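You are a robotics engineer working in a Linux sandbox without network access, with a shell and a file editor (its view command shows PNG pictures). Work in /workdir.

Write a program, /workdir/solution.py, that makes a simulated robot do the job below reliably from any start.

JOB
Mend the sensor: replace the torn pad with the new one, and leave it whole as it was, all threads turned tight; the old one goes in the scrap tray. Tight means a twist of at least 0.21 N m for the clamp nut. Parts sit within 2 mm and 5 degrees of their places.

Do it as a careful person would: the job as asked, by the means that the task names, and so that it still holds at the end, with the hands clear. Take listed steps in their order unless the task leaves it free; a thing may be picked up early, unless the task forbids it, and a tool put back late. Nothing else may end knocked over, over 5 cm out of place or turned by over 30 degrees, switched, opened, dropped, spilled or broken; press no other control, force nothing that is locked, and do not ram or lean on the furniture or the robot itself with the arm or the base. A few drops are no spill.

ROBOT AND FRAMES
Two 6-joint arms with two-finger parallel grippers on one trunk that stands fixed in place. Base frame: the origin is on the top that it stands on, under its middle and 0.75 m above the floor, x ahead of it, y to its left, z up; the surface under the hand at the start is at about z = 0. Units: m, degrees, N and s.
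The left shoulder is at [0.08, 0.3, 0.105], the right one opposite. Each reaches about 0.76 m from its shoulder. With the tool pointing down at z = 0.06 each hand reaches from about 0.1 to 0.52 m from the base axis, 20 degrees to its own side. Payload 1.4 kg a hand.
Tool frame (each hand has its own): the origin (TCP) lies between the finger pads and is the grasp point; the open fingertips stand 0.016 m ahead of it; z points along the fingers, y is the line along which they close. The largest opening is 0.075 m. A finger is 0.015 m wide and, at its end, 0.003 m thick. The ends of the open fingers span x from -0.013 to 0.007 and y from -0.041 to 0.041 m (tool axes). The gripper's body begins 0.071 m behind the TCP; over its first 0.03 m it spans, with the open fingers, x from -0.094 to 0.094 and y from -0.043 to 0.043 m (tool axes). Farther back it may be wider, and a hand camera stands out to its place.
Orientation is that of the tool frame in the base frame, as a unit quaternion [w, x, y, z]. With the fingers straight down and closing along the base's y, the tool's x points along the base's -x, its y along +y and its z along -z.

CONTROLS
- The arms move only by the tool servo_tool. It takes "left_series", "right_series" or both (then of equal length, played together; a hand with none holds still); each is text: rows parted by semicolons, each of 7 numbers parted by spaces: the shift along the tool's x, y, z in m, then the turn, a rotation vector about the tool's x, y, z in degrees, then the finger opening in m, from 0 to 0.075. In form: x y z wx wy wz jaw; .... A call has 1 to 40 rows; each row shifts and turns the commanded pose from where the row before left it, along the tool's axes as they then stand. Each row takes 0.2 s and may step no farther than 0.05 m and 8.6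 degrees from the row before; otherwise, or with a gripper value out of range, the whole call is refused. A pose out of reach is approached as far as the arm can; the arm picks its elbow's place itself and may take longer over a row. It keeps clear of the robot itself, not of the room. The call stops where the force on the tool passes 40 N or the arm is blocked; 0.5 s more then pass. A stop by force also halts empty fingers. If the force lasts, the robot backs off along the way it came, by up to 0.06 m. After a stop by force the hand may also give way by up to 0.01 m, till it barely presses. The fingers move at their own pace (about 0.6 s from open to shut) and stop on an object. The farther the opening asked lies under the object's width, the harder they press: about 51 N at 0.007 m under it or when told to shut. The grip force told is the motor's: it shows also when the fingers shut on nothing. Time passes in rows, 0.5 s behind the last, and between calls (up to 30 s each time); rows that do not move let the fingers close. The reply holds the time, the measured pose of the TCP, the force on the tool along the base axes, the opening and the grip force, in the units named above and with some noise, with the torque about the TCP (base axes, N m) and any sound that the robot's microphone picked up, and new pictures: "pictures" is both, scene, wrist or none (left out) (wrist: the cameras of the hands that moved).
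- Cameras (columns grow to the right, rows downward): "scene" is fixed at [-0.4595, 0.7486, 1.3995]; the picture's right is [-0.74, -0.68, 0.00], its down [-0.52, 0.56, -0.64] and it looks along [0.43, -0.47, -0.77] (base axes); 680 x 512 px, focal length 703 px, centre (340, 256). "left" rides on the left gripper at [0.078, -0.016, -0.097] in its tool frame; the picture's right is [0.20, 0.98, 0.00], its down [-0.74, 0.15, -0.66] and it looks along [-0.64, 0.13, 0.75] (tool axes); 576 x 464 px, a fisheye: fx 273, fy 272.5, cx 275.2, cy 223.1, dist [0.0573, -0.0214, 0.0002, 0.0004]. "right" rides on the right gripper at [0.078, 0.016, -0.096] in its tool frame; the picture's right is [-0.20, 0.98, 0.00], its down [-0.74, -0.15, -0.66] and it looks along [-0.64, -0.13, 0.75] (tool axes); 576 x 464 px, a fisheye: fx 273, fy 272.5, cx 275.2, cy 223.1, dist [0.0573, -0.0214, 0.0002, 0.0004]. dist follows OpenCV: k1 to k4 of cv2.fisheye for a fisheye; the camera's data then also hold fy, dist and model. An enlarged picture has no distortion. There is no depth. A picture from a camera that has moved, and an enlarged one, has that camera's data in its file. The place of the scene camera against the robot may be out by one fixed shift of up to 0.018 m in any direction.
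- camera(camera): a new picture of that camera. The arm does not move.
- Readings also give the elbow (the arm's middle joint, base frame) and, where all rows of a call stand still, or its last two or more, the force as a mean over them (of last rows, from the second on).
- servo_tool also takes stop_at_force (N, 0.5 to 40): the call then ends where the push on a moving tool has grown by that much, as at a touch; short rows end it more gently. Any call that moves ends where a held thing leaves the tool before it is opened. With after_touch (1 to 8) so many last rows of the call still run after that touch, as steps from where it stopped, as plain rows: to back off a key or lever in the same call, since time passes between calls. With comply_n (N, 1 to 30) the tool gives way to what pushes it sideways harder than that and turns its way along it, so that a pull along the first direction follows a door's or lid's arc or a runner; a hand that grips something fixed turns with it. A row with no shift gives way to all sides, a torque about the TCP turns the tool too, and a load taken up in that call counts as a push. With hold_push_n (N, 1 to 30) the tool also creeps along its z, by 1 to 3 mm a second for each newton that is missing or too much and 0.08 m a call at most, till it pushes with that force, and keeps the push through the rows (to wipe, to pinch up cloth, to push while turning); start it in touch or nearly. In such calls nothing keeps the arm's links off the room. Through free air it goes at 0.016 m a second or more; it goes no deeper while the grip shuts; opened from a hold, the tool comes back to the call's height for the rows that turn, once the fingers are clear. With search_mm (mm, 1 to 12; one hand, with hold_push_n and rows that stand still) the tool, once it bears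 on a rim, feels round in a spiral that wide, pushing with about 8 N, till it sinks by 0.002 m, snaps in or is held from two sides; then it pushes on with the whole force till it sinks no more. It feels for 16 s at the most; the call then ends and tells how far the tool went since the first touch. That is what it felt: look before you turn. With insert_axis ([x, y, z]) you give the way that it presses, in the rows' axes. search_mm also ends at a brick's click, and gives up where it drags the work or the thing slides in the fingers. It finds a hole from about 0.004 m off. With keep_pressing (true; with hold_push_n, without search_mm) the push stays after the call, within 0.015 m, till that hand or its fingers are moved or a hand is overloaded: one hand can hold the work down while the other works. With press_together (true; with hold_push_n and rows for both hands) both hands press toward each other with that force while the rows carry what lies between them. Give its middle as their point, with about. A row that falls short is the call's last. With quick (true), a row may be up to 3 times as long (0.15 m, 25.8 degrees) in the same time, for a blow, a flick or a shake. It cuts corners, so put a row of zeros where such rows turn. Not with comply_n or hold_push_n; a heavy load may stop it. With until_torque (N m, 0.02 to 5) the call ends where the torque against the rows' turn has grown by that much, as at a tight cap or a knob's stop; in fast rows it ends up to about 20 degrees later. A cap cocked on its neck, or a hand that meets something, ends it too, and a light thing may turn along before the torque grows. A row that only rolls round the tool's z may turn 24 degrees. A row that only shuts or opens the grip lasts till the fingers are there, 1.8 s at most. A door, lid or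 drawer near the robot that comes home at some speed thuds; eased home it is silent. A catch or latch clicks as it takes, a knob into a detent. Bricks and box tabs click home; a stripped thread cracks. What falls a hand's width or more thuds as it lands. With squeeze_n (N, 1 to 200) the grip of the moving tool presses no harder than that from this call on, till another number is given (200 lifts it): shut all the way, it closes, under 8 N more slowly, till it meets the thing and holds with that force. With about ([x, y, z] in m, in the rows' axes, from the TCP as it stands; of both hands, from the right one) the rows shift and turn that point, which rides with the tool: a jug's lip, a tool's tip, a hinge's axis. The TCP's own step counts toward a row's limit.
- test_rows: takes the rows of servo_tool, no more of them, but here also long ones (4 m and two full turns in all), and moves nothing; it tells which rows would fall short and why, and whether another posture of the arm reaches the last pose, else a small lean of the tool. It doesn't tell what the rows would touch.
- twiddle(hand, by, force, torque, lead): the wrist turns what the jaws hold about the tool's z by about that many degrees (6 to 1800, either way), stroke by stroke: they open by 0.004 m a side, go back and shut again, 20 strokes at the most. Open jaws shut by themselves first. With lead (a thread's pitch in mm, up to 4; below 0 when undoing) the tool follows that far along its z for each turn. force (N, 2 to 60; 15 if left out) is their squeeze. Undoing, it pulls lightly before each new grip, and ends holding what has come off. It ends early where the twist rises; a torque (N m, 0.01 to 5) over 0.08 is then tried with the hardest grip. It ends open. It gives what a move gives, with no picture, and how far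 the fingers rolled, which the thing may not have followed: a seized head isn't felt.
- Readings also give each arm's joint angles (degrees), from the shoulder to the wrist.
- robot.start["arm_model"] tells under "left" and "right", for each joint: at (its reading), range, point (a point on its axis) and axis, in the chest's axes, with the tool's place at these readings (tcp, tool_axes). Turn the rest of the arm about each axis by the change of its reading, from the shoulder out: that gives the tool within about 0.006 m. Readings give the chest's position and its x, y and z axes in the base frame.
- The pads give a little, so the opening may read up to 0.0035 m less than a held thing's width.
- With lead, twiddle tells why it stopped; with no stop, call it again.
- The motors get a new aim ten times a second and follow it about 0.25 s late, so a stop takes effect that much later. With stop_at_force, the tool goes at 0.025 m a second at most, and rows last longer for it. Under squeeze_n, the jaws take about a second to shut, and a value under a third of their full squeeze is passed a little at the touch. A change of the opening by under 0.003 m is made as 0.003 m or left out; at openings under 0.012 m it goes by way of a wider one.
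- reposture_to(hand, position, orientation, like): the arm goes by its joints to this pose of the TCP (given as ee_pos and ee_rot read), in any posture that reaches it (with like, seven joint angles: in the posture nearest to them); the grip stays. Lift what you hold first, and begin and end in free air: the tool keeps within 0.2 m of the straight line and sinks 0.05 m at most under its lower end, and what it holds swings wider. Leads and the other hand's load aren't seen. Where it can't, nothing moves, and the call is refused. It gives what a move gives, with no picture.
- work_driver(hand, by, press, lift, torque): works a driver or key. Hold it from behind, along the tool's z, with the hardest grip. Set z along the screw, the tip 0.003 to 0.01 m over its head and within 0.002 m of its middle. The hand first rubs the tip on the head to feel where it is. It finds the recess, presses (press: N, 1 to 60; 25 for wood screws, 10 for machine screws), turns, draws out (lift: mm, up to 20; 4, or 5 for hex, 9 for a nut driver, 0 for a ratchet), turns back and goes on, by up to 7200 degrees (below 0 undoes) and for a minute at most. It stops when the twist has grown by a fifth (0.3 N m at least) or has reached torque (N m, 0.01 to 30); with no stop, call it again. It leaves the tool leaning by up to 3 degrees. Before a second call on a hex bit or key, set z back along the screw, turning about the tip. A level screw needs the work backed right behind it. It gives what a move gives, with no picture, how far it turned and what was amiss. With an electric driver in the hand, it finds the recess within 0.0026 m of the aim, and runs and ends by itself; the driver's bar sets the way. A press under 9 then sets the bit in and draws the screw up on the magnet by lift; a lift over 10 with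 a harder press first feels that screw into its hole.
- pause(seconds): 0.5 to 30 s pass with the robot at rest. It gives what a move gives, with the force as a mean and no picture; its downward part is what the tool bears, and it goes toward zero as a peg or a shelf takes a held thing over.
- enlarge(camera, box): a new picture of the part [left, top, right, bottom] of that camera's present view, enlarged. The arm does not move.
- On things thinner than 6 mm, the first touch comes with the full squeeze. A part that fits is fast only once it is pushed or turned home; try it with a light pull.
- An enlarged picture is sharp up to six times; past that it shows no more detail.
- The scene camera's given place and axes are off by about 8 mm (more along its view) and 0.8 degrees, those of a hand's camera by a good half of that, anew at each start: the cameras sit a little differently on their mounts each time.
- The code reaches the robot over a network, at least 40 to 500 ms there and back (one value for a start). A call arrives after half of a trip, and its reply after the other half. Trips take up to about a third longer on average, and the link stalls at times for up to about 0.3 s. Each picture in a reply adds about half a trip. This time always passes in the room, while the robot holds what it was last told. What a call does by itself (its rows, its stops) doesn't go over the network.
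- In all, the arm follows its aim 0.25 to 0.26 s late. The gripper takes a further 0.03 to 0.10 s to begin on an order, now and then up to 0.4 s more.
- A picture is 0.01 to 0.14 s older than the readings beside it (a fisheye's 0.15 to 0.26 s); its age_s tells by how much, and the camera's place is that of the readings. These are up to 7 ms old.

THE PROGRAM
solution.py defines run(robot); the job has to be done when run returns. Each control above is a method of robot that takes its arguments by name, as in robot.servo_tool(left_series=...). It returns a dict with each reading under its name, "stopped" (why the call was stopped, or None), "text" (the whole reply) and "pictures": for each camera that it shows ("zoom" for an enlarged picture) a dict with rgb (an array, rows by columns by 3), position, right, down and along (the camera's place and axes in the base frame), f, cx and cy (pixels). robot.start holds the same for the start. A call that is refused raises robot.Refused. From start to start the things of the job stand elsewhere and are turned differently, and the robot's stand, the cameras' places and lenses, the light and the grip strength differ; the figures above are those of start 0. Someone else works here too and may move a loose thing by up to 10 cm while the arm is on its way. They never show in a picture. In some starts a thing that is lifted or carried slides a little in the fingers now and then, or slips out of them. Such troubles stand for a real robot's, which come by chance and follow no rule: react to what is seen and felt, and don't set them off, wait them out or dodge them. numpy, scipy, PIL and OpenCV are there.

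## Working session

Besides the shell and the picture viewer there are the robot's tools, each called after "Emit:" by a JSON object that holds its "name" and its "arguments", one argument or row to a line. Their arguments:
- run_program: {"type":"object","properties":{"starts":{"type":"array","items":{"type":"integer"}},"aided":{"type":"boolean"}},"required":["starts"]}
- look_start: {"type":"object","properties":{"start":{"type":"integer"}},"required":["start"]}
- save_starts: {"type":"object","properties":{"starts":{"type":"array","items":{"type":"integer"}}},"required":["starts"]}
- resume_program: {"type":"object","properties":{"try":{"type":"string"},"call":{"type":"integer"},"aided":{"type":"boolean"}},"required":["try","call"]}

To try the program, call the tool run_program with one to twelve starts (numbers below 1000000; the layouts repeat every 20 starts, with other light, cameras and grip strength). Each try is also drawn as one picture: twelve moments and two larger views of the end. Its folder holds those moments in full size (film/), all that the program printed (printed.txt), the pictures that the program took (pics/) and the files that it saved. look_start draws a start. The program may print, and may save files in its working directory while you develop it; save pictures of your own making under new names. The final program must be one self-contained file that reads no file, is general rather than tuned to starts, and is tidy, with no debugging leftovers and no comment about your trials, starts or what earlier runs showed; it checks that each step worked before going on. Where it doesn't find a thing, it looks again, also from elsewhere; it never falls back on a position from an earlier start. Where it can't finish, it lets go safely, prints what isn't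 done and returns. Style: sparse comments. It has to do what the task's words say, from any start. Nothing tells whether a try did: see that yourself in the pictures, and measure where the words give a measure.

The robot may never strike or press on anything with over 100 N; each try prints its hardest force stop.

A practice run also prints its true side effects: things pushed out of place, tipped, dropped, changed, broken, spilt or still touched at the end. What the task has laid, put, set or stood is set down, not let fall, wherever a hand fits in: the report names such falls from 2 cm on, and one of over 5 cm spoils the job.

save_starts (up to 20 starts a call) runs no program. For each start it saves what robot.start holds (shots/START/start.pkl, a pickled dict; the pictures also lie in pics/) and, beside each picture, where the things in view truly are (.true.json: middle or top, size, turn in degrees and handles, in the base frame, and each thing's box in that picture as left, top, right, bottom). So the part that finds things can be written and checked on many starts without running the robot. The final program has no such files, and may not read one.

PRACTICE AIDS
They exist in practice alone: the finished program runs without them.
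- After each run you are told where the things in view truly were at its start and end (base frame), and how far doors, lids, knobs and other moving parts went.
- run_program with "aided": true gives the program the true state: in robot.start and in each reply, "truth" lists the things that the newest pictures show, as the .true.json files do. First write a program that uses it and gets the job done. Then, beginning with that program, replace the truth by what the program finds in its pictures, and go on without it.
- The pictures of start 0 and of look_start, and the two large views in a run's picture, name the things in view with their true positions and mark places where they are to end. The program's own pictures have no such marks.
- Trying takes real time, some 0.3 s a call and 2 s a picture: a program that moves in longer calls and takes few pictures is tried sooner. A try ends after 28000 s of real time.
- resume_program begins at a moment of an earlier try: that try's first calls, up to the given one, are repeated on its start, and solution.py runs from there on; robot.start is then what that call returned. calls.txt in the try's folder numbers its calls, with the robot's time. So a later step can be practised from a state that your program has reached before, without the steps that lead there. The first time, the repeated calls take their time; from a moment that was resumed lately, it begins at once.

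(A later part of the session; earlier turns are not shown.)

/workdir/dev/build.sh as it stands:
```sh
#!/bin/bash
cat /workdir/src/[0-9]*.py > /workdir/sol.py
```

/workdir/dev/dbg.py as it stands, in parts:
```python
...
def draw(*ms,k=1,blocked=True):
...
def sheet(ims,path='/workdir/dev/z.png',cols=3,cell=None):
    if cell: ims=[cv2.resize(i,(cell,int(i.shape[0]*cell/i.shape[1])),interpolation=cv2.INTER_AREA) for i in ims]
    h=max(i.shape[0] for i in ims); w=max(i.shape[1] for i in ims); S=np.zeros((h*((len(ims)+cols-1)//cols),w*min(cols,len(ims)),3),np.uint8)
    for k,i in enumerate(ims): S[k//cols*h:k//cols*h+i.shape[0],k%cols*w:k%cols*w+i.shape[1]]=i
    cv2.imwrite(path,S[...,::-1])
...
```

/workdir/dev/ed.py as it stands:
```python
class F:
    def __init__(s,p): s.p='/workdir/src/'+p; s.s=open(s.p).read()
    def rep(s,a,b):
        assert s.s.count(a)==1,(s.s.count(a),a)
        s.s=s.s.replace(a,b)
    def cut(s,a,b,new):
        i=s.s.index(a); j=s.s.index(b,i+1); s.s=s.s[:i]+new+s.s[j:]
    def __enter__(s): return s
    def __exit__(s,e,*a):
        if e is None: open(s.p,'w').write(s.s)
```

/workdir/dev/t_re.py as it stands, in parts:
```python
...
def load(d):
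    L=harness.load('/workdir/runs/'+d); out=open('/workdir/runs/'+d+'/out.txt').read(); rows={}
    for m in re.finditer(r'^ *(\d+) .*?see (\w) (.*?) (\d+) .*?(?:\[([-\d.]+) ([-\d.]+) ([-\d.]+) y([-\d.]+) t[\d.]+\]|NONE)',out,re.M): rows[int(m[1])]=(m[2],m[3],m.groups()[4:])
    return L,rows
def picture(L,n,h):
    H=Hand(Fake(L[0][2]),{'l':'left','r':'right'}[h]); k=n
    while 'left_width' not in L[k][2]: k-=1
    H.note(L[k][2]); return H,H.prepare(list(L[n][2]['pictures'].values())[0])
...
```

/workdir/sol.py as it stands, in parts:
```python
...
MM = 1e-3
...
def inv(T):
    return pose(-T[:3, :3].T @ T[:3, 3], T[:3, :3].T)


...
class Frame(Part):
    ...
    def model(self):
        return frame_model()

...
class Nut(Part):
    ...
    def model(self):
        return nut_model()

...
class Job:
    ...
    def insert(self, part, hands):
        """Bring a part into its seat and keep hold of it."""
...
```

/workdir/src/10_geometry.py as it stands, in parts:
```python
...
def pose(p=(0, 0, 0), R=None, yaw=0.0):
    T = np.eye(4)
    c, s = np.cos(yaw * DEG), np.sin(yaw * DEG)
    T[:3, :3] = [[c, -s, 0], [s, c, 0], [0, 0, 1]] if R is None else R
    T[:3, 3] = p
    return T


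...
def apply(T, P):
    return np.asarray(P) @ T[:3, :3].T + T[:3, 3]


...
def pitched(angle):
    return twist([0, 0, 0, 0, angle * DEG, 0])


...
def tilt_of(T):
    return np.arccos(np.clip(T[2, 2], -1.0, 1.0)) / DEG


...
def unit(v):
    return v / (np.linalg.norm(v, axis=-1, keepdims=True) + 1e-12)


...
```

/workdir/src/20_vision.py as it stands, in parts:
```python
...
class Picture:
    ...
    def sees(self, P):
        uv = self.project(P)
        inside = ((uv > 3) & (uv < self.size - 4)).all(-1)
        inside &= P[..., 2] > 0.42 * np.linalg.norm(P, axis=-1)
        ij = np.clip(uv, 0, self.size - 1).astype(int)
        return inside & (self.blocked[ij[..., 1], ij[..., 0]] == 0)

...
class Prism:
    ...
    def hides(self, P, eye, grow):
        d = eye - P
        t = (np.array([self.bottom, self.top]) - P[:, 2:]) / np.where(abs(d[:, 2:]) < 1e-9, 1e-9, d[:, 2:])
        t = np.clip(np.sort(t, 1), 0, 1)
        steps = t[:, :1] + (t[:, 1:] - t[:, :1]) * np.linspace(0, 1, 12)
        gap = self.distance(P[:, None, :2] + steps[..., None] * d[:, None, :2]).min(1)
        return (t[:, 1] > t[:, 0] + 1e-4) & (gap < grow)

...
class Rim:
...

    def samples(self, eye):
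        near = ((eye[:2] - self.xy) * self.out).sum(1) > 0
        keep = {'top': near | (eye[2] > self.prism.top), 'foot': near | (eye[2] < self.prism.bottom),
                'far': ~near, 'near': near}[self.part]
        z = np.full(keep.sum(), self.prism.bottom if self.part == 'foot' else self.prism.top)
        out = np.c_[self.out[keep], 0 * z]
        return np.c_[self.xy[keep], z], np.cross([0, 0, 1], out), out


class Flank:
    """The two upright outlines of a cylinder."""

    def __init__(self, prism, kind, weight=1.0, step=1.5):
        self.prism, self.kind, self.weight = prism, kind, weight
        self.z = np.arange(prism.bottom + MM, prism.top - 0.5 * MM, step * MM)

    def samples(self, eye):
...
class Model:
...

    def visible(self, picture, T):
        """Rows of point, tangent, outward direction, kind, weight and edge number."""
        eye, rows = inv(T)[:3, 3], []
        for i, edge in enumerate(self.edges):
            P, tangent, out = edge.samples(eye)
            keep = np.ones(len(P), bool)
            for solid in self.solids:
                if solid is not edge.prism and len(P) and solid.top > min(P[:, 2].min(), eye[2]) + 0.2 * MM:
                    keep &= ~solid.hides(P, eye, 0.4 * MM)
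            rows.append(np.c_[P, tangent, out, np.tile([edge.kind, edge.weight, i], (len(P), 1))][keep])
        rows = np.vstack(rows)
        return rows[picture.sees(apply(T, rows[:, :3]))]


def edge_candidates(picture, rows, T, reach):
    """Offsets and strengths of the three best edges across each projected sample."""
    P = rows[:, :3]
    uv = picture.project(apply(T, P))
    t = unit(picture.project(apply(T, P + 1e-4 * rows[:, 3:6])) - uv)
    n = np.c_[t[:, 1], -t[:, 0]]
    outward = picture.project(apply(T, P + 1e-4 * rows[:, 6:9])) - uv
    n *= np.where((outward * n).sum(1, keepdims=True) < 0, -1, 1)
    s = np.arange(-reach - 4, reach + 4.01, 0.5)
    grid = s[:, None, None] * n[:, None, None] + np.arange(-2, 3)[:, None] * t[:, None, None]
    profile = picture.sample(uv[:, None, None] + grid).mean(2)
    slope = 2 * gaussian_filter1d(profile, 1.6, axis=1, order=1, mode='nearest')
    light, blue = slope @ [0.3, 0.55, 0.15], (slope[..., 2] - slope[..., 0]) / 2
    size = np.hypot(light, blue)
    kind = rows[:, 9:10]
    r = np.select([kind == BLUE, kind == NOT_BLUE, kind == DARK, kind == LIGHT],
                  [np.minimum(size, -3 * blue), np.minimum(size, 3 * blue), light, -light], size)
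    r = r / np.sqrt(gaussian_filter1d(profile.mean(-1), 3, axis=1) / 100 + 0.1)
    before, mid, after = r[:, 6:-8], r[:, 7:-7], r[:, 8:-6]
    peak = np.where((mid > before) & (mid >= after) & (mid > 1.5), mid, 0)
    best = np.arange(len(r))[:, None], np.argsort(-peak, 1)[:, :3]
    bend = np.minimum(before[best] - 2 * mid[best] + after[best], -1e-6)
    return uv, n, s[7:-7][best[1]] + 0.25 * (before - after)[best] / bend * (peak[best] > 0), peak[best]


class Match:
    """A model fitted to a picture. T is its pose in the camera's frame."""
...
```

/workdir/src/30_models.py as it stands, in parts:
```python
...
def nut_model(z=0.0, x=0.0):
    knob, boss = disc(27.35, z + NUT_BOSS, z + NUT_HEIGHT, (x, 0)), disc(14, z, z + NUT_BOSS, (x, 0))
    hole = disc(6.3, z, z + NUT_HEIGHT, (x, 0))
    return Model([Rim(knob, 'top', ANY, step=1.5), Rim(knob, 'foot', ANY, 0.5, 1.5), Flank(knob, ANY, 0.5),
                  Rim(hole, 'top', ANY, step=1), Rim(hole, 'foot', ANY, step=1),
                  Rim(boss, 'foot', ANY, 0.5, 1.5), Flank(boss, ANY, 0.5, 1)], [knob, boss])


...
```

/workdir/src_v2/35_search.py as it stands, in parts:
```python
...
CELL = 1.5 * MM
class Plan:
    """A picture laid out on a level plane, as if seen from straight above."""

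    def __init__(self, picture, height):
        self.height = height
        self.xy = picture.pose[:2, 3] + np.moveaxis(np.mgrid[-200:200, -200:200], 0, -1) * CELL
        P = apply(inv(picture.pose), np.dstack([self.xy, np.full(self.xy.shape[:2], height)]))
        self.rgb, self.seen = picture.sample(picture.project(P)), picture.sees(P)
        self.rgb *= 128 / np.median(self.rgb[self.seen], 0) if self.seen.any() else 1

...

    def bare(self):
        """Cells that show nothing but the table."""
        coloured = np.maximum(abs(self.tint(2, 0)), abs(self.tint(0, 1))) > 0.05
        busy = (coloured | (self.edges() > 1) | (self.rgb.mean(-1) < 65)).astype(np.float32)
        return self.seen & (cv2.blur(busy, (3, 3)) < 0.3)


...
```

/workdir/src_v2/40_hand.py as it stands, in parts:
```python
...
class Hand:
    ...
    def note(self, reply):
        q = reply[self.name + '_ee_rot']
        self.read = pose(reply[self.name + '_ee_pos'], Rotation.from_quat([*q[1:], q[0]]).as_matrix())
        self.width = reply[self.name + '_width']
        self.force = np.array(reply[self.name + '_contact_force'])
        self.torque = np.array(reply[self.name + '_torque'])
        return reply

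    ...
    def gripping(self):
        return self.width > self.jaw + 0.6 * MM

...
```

View /workdir/dev/z.png

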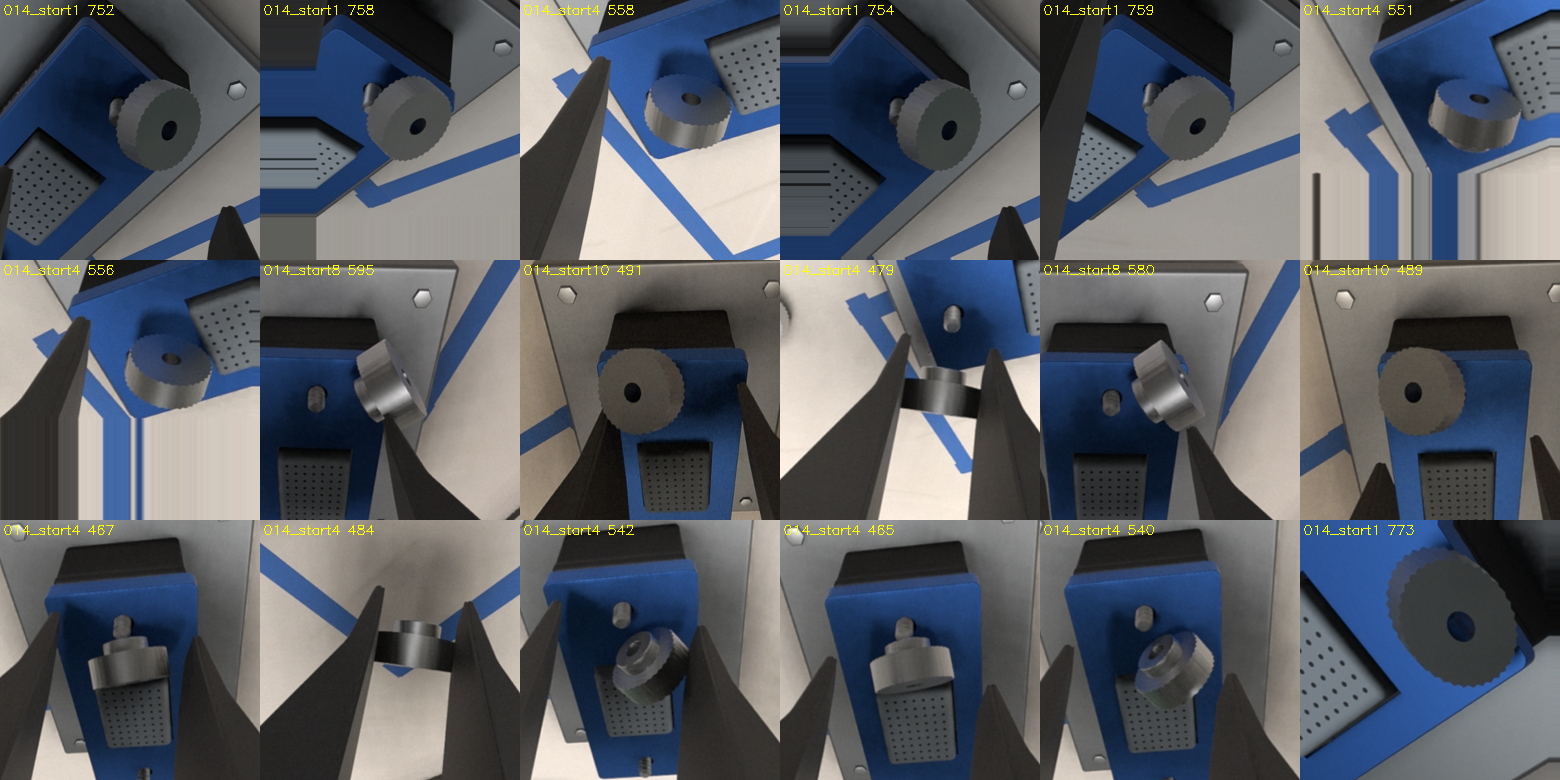

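```bash
cd /workdir; cat > /tmp/e1.py <<'E'
import sys; sys.path.insert(0,'/workdir/dev')
from ed import F
with F('40_hand.py') as f:
    f.rep("""        self.width = reply[self.name + '_width']
""","""        self.width, self.squeeze = reply[self.name + '_width'], reply[self.name + '_grip_force']
""")
    f.rep("return self.width > self.jaw + 0.6 * MM","return self.width > self.jaw + 0.6 * MM and self.squeeze > 3")
with F('20_vision.py') as f:
    f.cut("    def visible(self, picture, T):","\n\ndef edge_candidates",'''    def samples(self, eye):
        """Rows of point, tangent, outward direction, kind, weight and edge number."""
        rows = []
        for i, edge in enumerate(self.edges):
            P, tangent, out = edge.samples(eye)
            keep = np.ones(len(P), bool)
            for solid in self.solids:
                if solid is not edge.prism and len(P) and solid.top > min(P[:, 2].min(), eye[2]) + 0.2 * MM:
                    keep &= ~solid.hides(P, eye, 0.4 * MM)
            rows.append(np.c_[P, tangent, out, np.tile([edge.kind, edge.weight, i], (len(P), 1))][keep])
        return np.vstack(rows)

    def visible(self, picture, T):
        rows = self.samples(inv(T)[:3, 3])
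        return rows[picture.sees(apply(T, rows[:, :3]))]
''')
E
python /tmp/e1.py; dev/build.sh; grep -n "grip_force" -r runs/018_start15/calls.txt | head -2; python - <<'E'
import sys; sys.path[:0]=['/workdir/dev','/workdir']
import pickle,numpy as np
# grip force while holding
for d in ('018_start15','018_start0','018_start7'):
    out=[]
    with open('/workdir/runs/%s/log.pkl'%d,'rb') as f:
        try:
            while 1:
                c,kw,r=pickle.load(f)
                if c=='servo_tool':
                    for h in('left','right'):
                        if h+'_series' in kw:
                            jaw=float(kw[h+'_series'].split()[-1]); w=r[h+'_width']
                            if w>jaw+.0006: out.append((round(jaw*1000,1),round(w*1000),r[h+'_grip_force']))
        except EOFError: pass
    from collections import defaultdict
    D=defaultdict(list)
    for j,w,g in out: D[j].append(g)
    print(d,{j:(min(v),np.median(v),len(v)) for j,v in D.items()})
E
```

```text
018_start15 {18.0: (48.3, np.float64(49.6), 28), 25.0: (16.9, np.float64(21.7), 82), 50.0: (34.1, np.float64(34.8), 60), 26.8: (19.3, np.float64(19.7), 21), 36.8: (18.1, np.float64(18.5), 17), 24.0: (29.3, np.float64(32.5), 19)}
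018_start0 {18.0: (40.7, np.float64(43.849999999999994), 56), 25.0: (9.3, np.float64(14.7), 127), 50.0: (24.4, np.float64(25.1), 48), 47.0: (0.0, np.float64(0.0), 5), 26.8: (13.6, np.float64(14.2), 32), 24.0: (18.2, np.float64(19.75), 38)}
018_start7 {18.0: (44.3, np.float64(45.9), 45), 25.0: (9.9, np.float64(15.7), 112), 50.0: (26.5, np.float64(27.15), 44), 26.8: (14.3, np.float64(17.3), 39), 24.0: (21.0, np.float64(24.0), 39), 44.5: (0.0, np.float64(0.1), 6)}
```

```bash
cd /workdir; cat > /tmp/e2.py <<'E'
import sys; sys.path.insert(0,'/workdir/dev')
from ed import F
with F('35_search.py') as f:
    f.rep('''    def __init__(self, picture, height):
        self.height = height
        self.xy = picture.pose[:2, 3] + np.moveaxis(np.mgrid[-200:200, -200:200], 0, -1) * CELL
''','''    def __init__(self, picture, height):
        self.height, self.eye = height, picture.pose[:3, 3]
        self.xy = self.eye[:2] + np.moveaxis(np.mgrid[-200:200, -200:200], 0, -1) * CELL
''')
    f.rep('''    def bare(self):''','''    def outlines(self, model, turns, middle, wanted):
        """Scores and poses of the best places for a model's edges, tile by tile, in each of its turns.

        The model's point middle lies on the plane. Directions are compared as doubled angles.
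        """
        dx, dy = np.gradient(cv2.GaussianBlur(np.log(self.rgb + 20), (0, 0), 0.5), axis=(0, 1))
        grain = ((dx + 1j * dy) ** 2).mean(-1)
        grain = (grain * self.seen / (abs(grain) + 0.03 ** 2)).astype(np.complex64)
        grain, usable, found = np.dstack([grain.real, grain.imag]), self.seen & wanted(self.xy), []
        for i, j in np.ndindex(12, 12):
            tile = np.s_[20 + 30 * i:50 + 30 * i, 20 + 30 * j:50 + 30 * j]
            for turn in turns if usable[tile].any() else ():
                T = pose((*self.xy[tile][15, 15], self.height)) @ turn @ pose(-middle)
                stencil = self.stencil(model, T, self.xy[tile][15, 15])
                score = cv2.matchTemplate(grain[30 * i:70 + 30 * i, 30 * j:70 + 30 * j], stencil, cv2.TM_CCORR) * usable[tile]
                at = np.unravel_index(score.argmax(), score.shape)
                found.append((score[at], pose((*(np.array(at) - 15) * CELL, 0)) @ T))
        return found

    def stencil(self, model, T, centre):
        rows = model.samples(apply(inv(T), self.eye))
        rays = apply(T, rows[:, :3] + np.array([0, 1e-4])[:, None, None] * rows[:, 3:6]) - self.eye
        at, ahead = (self.eye[:2] + rays[..., :2] * (self.height - self.eye[2]) / rays[..., 2:] - centre) / CELL + 20
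        along, cells = unit(ahead - at) @ [1, 1j], np.clip(at, 0, 39.99)
        stencil = np.zeros((41, 41), np.complex64)
        for corner in np.ndindex(2, 2):
            share = abs(cells % 1 + corner - 1).prod(1)
            np.add.at(stencil, tuple((cells.astype(int) + corner).T), -along ** 2 * share * rows[:, 10])
        return np.dstack([stencil.real, stencil.imag]) / np.sqrt(abs(stencil).sum() * (abs(stencil) ** 2).sum() ** 0.5 * 8)

    def bare(self):''')
E
python /tmp/e2.py; dev/build.sh; cat > dev/t_hyp.py <<'E'
from t_re import *
import pickle,os,time
O=pickle.load(open('/workdir/dev/odd.pkl','rb'))
RESTS=[np.eye(4),pitched(180)]+[pose(yaw=a)@pitched(t) for t in(39,90) for a in range(0,360,30)]
mid=np.array([0,0,.0098])
def cands(pic,levels=(18,66)):
    found=[]
    for lv in levels:
        found+=Plan(pic,lv*MM).outlines(nut_model(),RESTS,mid,lambda xy:(xy[...,0]<.52)&(xy[...,0]>-.05))
    kept=[]
    for s,T in sorted(found,key=lambda i:-i[0]):
        ray=unit(apply(T,mid)-pic.pose[:3,3])
        if all(np.linalg.norm(ray-o)>.04 for _,_,o in kept): kept.append((s,T,ray))
        if len(kept)>30: break
    return kept
if __name__=='__main__':
  for d,n,c,x,data,T,b,uv,k in O:
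    if c!=sys.argv[1]: continue
    pic=Picture(data); pic.pose=T; pic.blocked=b
    t=time.process_time(); K=cands(pic); t=time.process_time()-t
    ray=unit(np.array(x['centre'])-T[:3,3]); e=[np.linalg.norm(r-ray) for _,_,r in K]; i=int(np.argmin(e))
    print(d,n,x['tilt'],int(k),'rank',i,'err %.3f'%e[i],'tilt %.0f'%tilt_of(K[i][1]),'score %.2f'%K[i][0],'z %.0f'%(1000*apply(K[i][1],mid)[2]),np.array([s for s,_,_ in K[:5]]),'cpu %.1f'%t)
E
python dev/t_hyp.py camera
```

```text
014_start1 751 39 1203 rank 0 err 0.042 tilt 39 score 0.83 z 66 [0.83 0.79 0.77 0.75 0.75] cpu 12.0
014_start1 757 39 963 rank 0 err 0.025 tilt 39 score 0.81 z 66 [0.81 0.77 0.75 0.7  0.69] cpu 11.0
014_start1 764 39 952 rank 9 err 0.039 tilt 90 score 0.65 z 18 [0.82 0.8  0.77 0.73 0.71] cpu 8.0
014_start1 770 39 1190 rank 0 err 0.044 tilt 39 score 1.06 z 66 [1.06 0.99 0.81 0.79 0.77] cpu 8.6
014_start1 777 39 995 rank 28 err 0.036 tilt 39 score 0.59 z 66 [1.08 0.8  0.79 0.76 0.76] cpu 7.7
014_start1 784 39 876 rank 20 err 0.042 tilt 39 score 0.50 z 18 [0.72 0.7  0.69 0.66 0.65] cpu 10.8
014_start1 800 39 778 rank 29 err 0.081 tilt 39 score 0.55 z 66 [0.85 0.79 0.72 0.69 0.67] cpu 15.4
014_start4 548 90 1274 rank 16 err 0.015 tilt 90 score 0.58 z 18 [0.78 0.76 0.7  0.67 0.67] cpu 16.1
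014_start4 554 90 1161 rank 11 err 0.067 tilt 90 score 0.63 z 66 [0.86 0.79 0.74 0.72 0.68] cpu 16.7
014_start4 560 90 1321 rank 21 err 0.053 tilt 39 score 0.60 z 18 [0.8  0.8  0.78 0.78 0.77] cpu 16.3
014_start4 578 90 1031 rank 25 err 0.063 tilt 39 score 0.52 z 18 [0.72 0.71 0.69 0.69 0.68] cpu 11.9
014_start4 589 90 634 rank 21 err 0.180 tilt 39 score 0.61 z 66 [0.83 0.79 0.77 0.77 0.73] cpu 9.9
014_start8 619 90 845 rank 24 err 0.083 tilt 39 score 0.61 z 18 [0.95 0.78 0.78 0.77 0.77] cpu 7.7
014_start8 625 90 702 rank 12 err 0.165 tilt 90 score 0.65 z 66 [0.77 0.77 0.76 0.74 0.7 ] cpu 8.1
014_start8 632 90 715 rank 1 err 0.023 tilt 90 score 0.87 z 18 [1.12 0.87 0.82 0.79 0.73] cpu 7.9
014_start8 638 90 565 rank 23 err 0.153 tilt 39 score 0.61 z 66 [0.86 0.79 0.79 0.78 0.76] cpu 8.1
014_start8 651 90 609 rank 30 err 0.049 tilt 90 score 0.42 z 66 [0.71 0.7  0.63 0.63 0.62] cpu 14.4
014_start8 656 90 588 rank 16 err 0.231 tilt 90 score 0.65 z 66 [0.84 0.82 0.75 0.73 0.72] cpu 10.9
014_start8 662 90 529 rank 24 err 0.051 tilt 39 score 0.59 z 66 [0.93 0.82 0.81 0.75 0.73] cpu 7.8
014_start8 669 90 672 rank 20 err 0.014 tilt 90 score 0.55 z 18 [0.79 0.78 0.74 0.74 0.74] cpu 7.4
014_start8 675 90 584 rank 30 err 0.010 tilt 180 score 0.43 z 66 [0.74 0.73 0.72 0.67 0.66] cpu 7.7
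018_start3 613 180 975 rank 5 err 0.059 tilt 180 score 0.72 z 18 [0.81 0.79 0.78 0.78 0.74] cpu 7.5
018_start3 619 180 1000 rank 7 err 0.070 tilt 180 score 0.71 z 18 [0.79 0.78 0.78 0.76 0.75] cpu 7.7
018_start3 626 180 878 rank 0 err 0.004 tilt 180 score 0.88 z 18 [0.88 0.81 0.78 0.74 0.71] cpu 8.2
018_start3 630 180 946 rank 0 err 0.051 tilt 0 score 0.85 z 18 [0.85 0.81 0.8  0.79 0.78] cpu 7.0
018_start3 644 180 758 rank 0 err 0.035 tilt 39 score 0.86 z 18 [0.86 0.85 0.82 0.68 0.67] cpu 7.2
```

```bash
cd /workdir; cat > dev/t_hyp2.py <<'E'
from t_hyp import *
def score(m): return (m.rows[:,10]*(2*m.good-1)).sum() if len(m.good) else -99
ims=[]
sel=[o for o in O if o[2]=='enlarge' and o[3]['centre'][2]<.08 and o[3]['tilt'] in(39,90,180)]
print(len(sel))
for d,n,c,x,data,T,b,uv,k in sel[::2]:
    pic=Picture(data); pic.pose=T; pic.blocked=b
    t=time.process_time(); K=cands(pic)[:8]; t=time.process_time()-t
    t2=time.process_time()
    M=[Match(pic,nut_model(),inv(T)@G,[.008]*3+[.3,.3,.01],(12,12,6,3,2)) for s,G,_ in K]
    t2=time.process_time()-t2
    i=int(np.argmax([score(m) for m in M])); m=M[i]
    ray=unit(np.array(x['centre'])-T[:3,3]); e=[np.linalg.norm(r-ray) for _,_,r in K]
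    print(d,n,x['tilt'],int(k),'best',i,'err %.3f'%e[i],'min %.3f'%min(e),'tilt %.0f'%tilt_of(m.pose),'q %.2f s %.0f'%(m.quality,score(m)),'z %.0f'%(1000*apply(m.pose,mid)[2]),np.array([s for s,_,_ in K[:4]]),'cpu %.1f %.1f'%(t,t2))
    ims.append(draw(m))
sheet(ims[:24],cols=6,cell=320)
E
python dev/t_hyp2.py
```

```text
61
014_start1 734 39 2834 best 0 err 0.494 min 0.032 tilt 2 q 0.97 s 86 z 65 [0.98 0.95 0.76 0.75] cpu 3.6 0.2
014_start1 742 39 2139 best 0 err 0.585 min 0.265 tilt 1 q 0.94 s 80 z 63 [0.95 0.79 0.74 0.73] cpu 4.3 0.2
014_start1 752 39 4615 best 0 err 0.042 min 0.042 tilt 38 q 0.88 s 69 z 70 [0.76 0.75 0.74 0.73] cpu 1.6 0.2
014_start1 758 39 4516 best 0 err 0.025 min 0.025 tilt 38 q 0.77 s 50 z 67 [0.79 0.62 0.58 0.54] cpu 1.5 0.2
014_start1 771 39 1247 best 1 err 0.281 min 0.044 tilt 3 q 0.99 s 90 z 64 [1.05 0.97 0.77 0.75] cpu 3.2 0.2
014_start1 773 39 3197 best 1 err 0.281 min 0.044 tilt 3 q 0.90 s 72 z 64 [1.01 0.92 0.55 0.55] cpu 1.9 0.2
014_start1 778 39 2433 best 0 err 0.317 min 0.021 tilt 3 q 0.98 s 87 z 69 [1.   0.79 0.73 0.7 ] cpu 3.1 0.3
014_start1 785 39 1006 best 0 err 0.051 min 0.051 tilt 40 q 0.94 s 80 z 67 [0.78 0.72 0.67 0.66] cpu 5.2 0.3
014_start1 787 39 1024 best 0 err 0.051 min 0.051 tilt 40 q 0.91 s 76 z 66 [0.77 0.72 0.66 0.66] cpu 5.7 0.3
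014_start1 801 39 790 best 0 err 0.171 min 0.115 tilt 3 q 0.86 s 66 z 73 [0.85 0.77 0.67 0.66] cpu 5.9 0.3
014_start1 803 39 1385 best 0 err 0.171 min 0.129 tilt 3 q 0.91 s 76 z 73 [0.87 0.75 0.7  0.67] cpu 2.9 0.3
014_start10 485 39 2143 best 3 err 0.388 min 0.200 tilt 99 q 0.84 s 68 z 63 [0.73 0.72 0.71 0.69] cpu 9.1 0.3
014_start10 491 39 3576 best 2 err 0.222 min 0.023 tilt 99 q 0.96 s 70 z 17 [0.8  0.74 0.72 0.63] cpu 4.5 0.2
014_start4 536 90 2302 best 7 err 0.269 min 0.166 tilt 101 q 0.76 s 54 z 12 [0.76 0.71 0.7  0.69] cpu 4.6 0.2
014_start4 542 90 3440 best 0 err 0.504 min 0.034 tilt 100 q 0.84 s 68 z 18 [0.7  0.66 0.61 0.6 ] cpu 3.4 0.2
014_start4 556 90 3585 best 3 err 0.067 min 0.067 tilt 86 q 0.93 s 78 z 66 [0.74 0.64 0.63 0.57] cpu 2.2 0.2
014_start4 561 90 3039 best 3 err 0.214 min 0.214 tilt 91 q 0.80 s 62 z 20 [0.79 0.78 0.76 0.76] cpu 2.2 0.2
014_start4 567 90 1542 best 0 err 0.248 min 0.053 tilt 4 q 0.95 s 82 z 10 [0.76 0.63 0.61 0.52] cpu 2.5 0.2
014_start4 580 90 1220 best 2 err 0.287 min 0.194 tilt 104 q 0.84 s 71 z 18 [0.74 0.74 0.71 0.7 ] cpu 2.9 0.2
014_start8 580 90 3510 best 1 err 0.440 min 0.322 tilt 2 q 0.95 s 81 z 65 [0.89 0.88 0.83 0.7 ] cpu 3.6 0.2
014_start8 588 90 2156 best 0 err 0.723 min 0.313 tilt 2 q 0.94 s 78 z 67 [0.86 0.78 0.73 0.72] cpu 5.3 0.2
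014_start8 599 90 1974 best 0 err 0.654 min 0.012 tilt 1 q 0.97 s 86 z 68 [0.89 0.77 0.74 0.72] cpu 5.0 0.2
014_start8 639 90 2309 best 0 err 0.223 min 0.124 tilt 2 q 0.94 s 80 z 63 [0.87 0.7  0.69 0.68] cpu 1.9 0.2
014_start8 641 90 2708 best 0 err 0.223 min 0.061 tilt 2 q 0.90 s 72 z 63 [0.85 0.69 0.69 0.67] cpu 1.4 0.2
014_start8 658 90 1206 best 5 err 0.338 min 0.028 tilt 41 q 0.87 s 50 z 18 [0.55 0.55 0.55 0.54] cpu 1.7 0.3
014_start8 663 90 559 best 0 err 0.161 min 0.072 tilt 2 q 0.97 s 86 z 66 [0.95 0.69 0.68 0.68] cpu 4.2 0.2
014_start8 665 90 594 best 0 err 0.161 min 0.161 tilt 2 q 0.98 s 88 z 65 [0.94 0.65 0.61 0.6 ] cpu 3.6 0.2
014_start8 670 90 1585 best 0 err 0.222 min 0.060 tilt 104 q 0.71 s 44 z 66 [0.75 0.74 0.66 0.64] cpu 1.9 0.2
014_start8 672 90 1744 best 2 err 0.148 min 0.013 tilt 104 q 0.64 s 18 z 16 [0.76 0.74 0.66 0.63] cpu 1.8 0.2
014_start8 678 90 1574 best 0 err 0.143 min 0.010 tilt 101 q 0.74 s 50 z 64 [0.61 0.6  0.55 0.5 ] cpu 1.3 0.2
018_start3 645 180 2641 best 1 err 0.237 min 0.017 tilt 39 q 0.70 s 42 z 65 [0.7  0.66 0.49 0.45] cpu 1.3 0.2
```

View /workdir/dev/z.png

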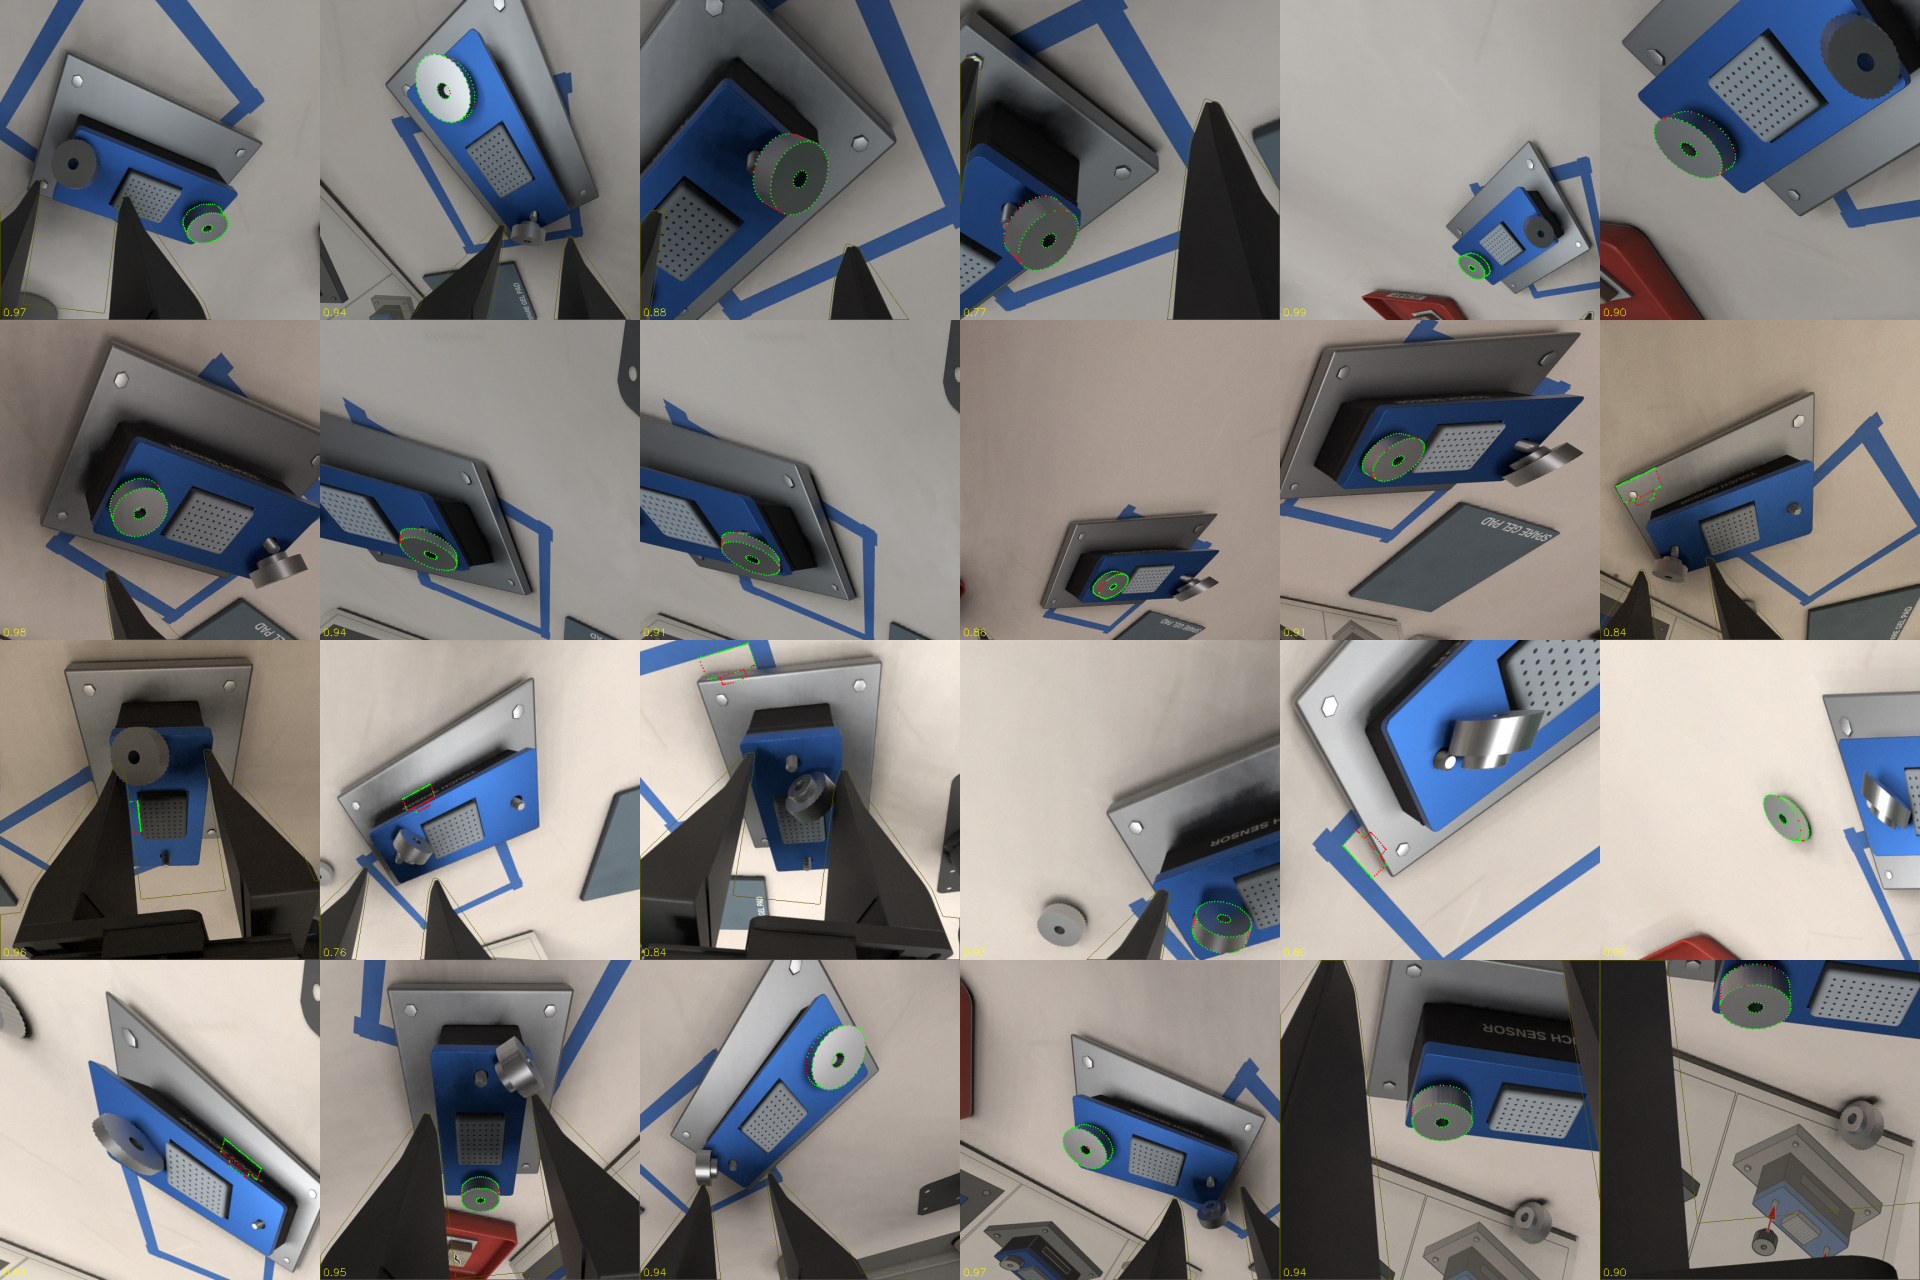

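```bash
cd /workdir; cat > /tmp/e3.py <<'E'
import sys; sys.path.insert(0,'/workdir/dev')
from ed import F
with F('35_search.py') as f:
    f.rep('''                stencil = self.stencil(model, T, self.xy[tile][15, 15])
''','''                if abs(T[:3, 2] @ unit(T[:3, 3] - self.eye)) < 0.4:
                    continue
                stencil = self.stencil(model, T, self.xy[tile][15, 15])
''')
E
python /tmp/e3.py; dev/build.sh
cat > dev/t_odd3.py <<'E'
"""pictures (wide) with loose nuts, camera pose corrected by the truth of the sensor"""
from t_re import *
import pickle
O=pickle.load(open('/workdir/dev/odd.pkl','rb'))
ims=[]
for d,n,c,x,data,T,b,uv,k in O:
    if c=='camera' and k>700 and 30<uv[0]<546 and uv[1]>30:
        im=cv2.getRectSubPix(data['rgb'],(110,110),tuple(map(float,uv))); im=cv2.resize(im,(330,330),interpolation=cv2.INTER_CUBIC); cv2.putText(im,'%s %d'%(d,n),(3,14),0,.45,(255,255,0)); ims.append(im)
sheet(ims,cols=6)
E
python dev/t_odd3.py; sed -i 's/lambda xy:(xy\[...,0\]<.52)&(xy\[...,0\]>-.05)/lambda xy:(xy[...,0]<.52)\&(xy[...,0]>-.05)\&(np.linalg.norm(xy-pic.pose[:2,3],axis=-1)<.3)/' dev/t_hyp.py;  python dev/t_hyp.py camera
```

```text
014_start1 751 39 1203 rank 5 err 0.041 tilt 39 score 0.47 z 18 [0.83 0.56 0.54 0.5  0.5 ] cpu 11.4
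014_start1 757 39 963 rank 0 err 0.025 tilt 39 score 0.81 z 66 [0.81 0.55 0.52 0.51 0.5 ] cpu 10.9
014_start1 764 39 952 rank 3 err 0.017 tilt 90 score 0.52 z 18 [0.8  0.57 0.54 0.52 0.52] cpu 10.2
014_start1 770 39 1190 rank 0 err 0.044 tilt 39 score 1.06 z 66 [1.06 0.99 0.75 0.57 0.56] cpu 11.2
014_start1 777 39 995 rank 6 err 0.011 tilt 39 score 0.52 z 18 [1.08 0.63 0.62 0.58 0.55] cpu 10.1
014_start1 784 39 876 rank 2 err 0.040 tilt 90 score 0.52 z 18 [0.69 0.59 0.52 0.52 0.49] cpu 11.0
014_start1 800 39 778 rank 1 err 0.081 tilt 39 score 0.55 z 66 [0.85 0.55 0.53 0.51 0.51] cpu 10.9
014_start4 548 90 1274 rank 21 err 0.034 tilt 39 score 0.39 z 18 [0.7  0.6  0.56 0.53 0.53] cpu 10.0
014_start4 554 90 1161 rank 5 err 0.005 tilt 90 score 0.51 z 18 [0.86 0.63 0.61 0.54 0.53] cpu 6.0
014_start4 560 90 1321 rank 1 err 0.053 tilt 39 score 0.60 z 18 [0.71 0.6  0.58 0.54 0.52] cpu 5.5
014_start4 578 90 1031 rank 17 err 0.052 tilt 39 score 0.40 z 18 [0.66 0.55 0.54 0.51 0.5 ] cpu 5.7
014_start4 589 90 634 rank 23 err 0.203 tilt 39 score 0.36 z 66 [0.83 0.56 0.52 0.51 0.51] cpu 5.7
014_start8 619 90 845 rank 2 err 0.016 tilt 39 score 0.52 z 18 [0.95 0.54 0.52 0.52 0.51] cpu 4.8
014_start8 625 90 702 rank 22 err 0.012 tilt 39 score 0.36 z 66 [0.63 0.5  0.49 0.48 0.45] cpu 5.2
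014_start8 632 90 715 rank 1 err 0.023 tilt 90 score 0.87 z 18 [1.12 0.87 0.82 0.61 0.58] cpu 5.4
014_start8 638 90 565 rank 15 err 0.042 tilt 39 score 0.45 z 66 [0.86 0.55 0.54 0.53 0.51] cpu 5.4
014_start8 651 90 609 rank 5 err 0.009 tilt 180 score 0.40 z 66 [0.49 0.48 0.45 0.43 0.43] cpu 6.0
014_start8 656 90 588 rank 5 err 0.039 tilt 0 score 0.52 z 66 [0.84 0.66 0.62 0.53 0.52] cpu 6.8
014_start8 662 90 529 rank 0 err 0.161 tilt 0 score 0.93 z 66 [0.93 0.63 0.54 0.48 0.47] cpu 6.0
014_start8 669 90 672 rank 2 err 0.024 tilt 39 score 0.51 z 66 [0.7  0.53 0.51 0.49 0.47] cpu 6.0
014_start8 675 90 584 rank 7 err 0.027 tilt 39 score 0.37 z 66 [0.52 0.51 0.43 0.42 0.4 ] cpu 5.3
018_start3 613 180 975 rank 0 err 0.059 tilt 180 score 0.72 z 18 [0.72 0.52 0.51 0.47 0.47] cpu 6.1
018_start3 619 180 1000 rank 0 err 0.070 tilt 180 score 0.71 z 18 [0.71 0.59 0.57 0.54 0.53] cpu 5.0
018_start3 626 180 878 rank 0 err 0.004 tilt 180 score 0.88 z 18 [0.88 0.49 0.49 0.48 0.45] cpu 5.0
018_start3 630 180 946 rank 0 err 0.051 tilt 0 score 0.85 z 18 [0.85 0.75 0.66 0.54 0.52] cpu 4.9
018_start3 644 180 758 rank 0 err 0.035 tilt 39 score 0.86 z 18 [0.86 0.5  0.49 0.48 0.47] cpu 7.7
```

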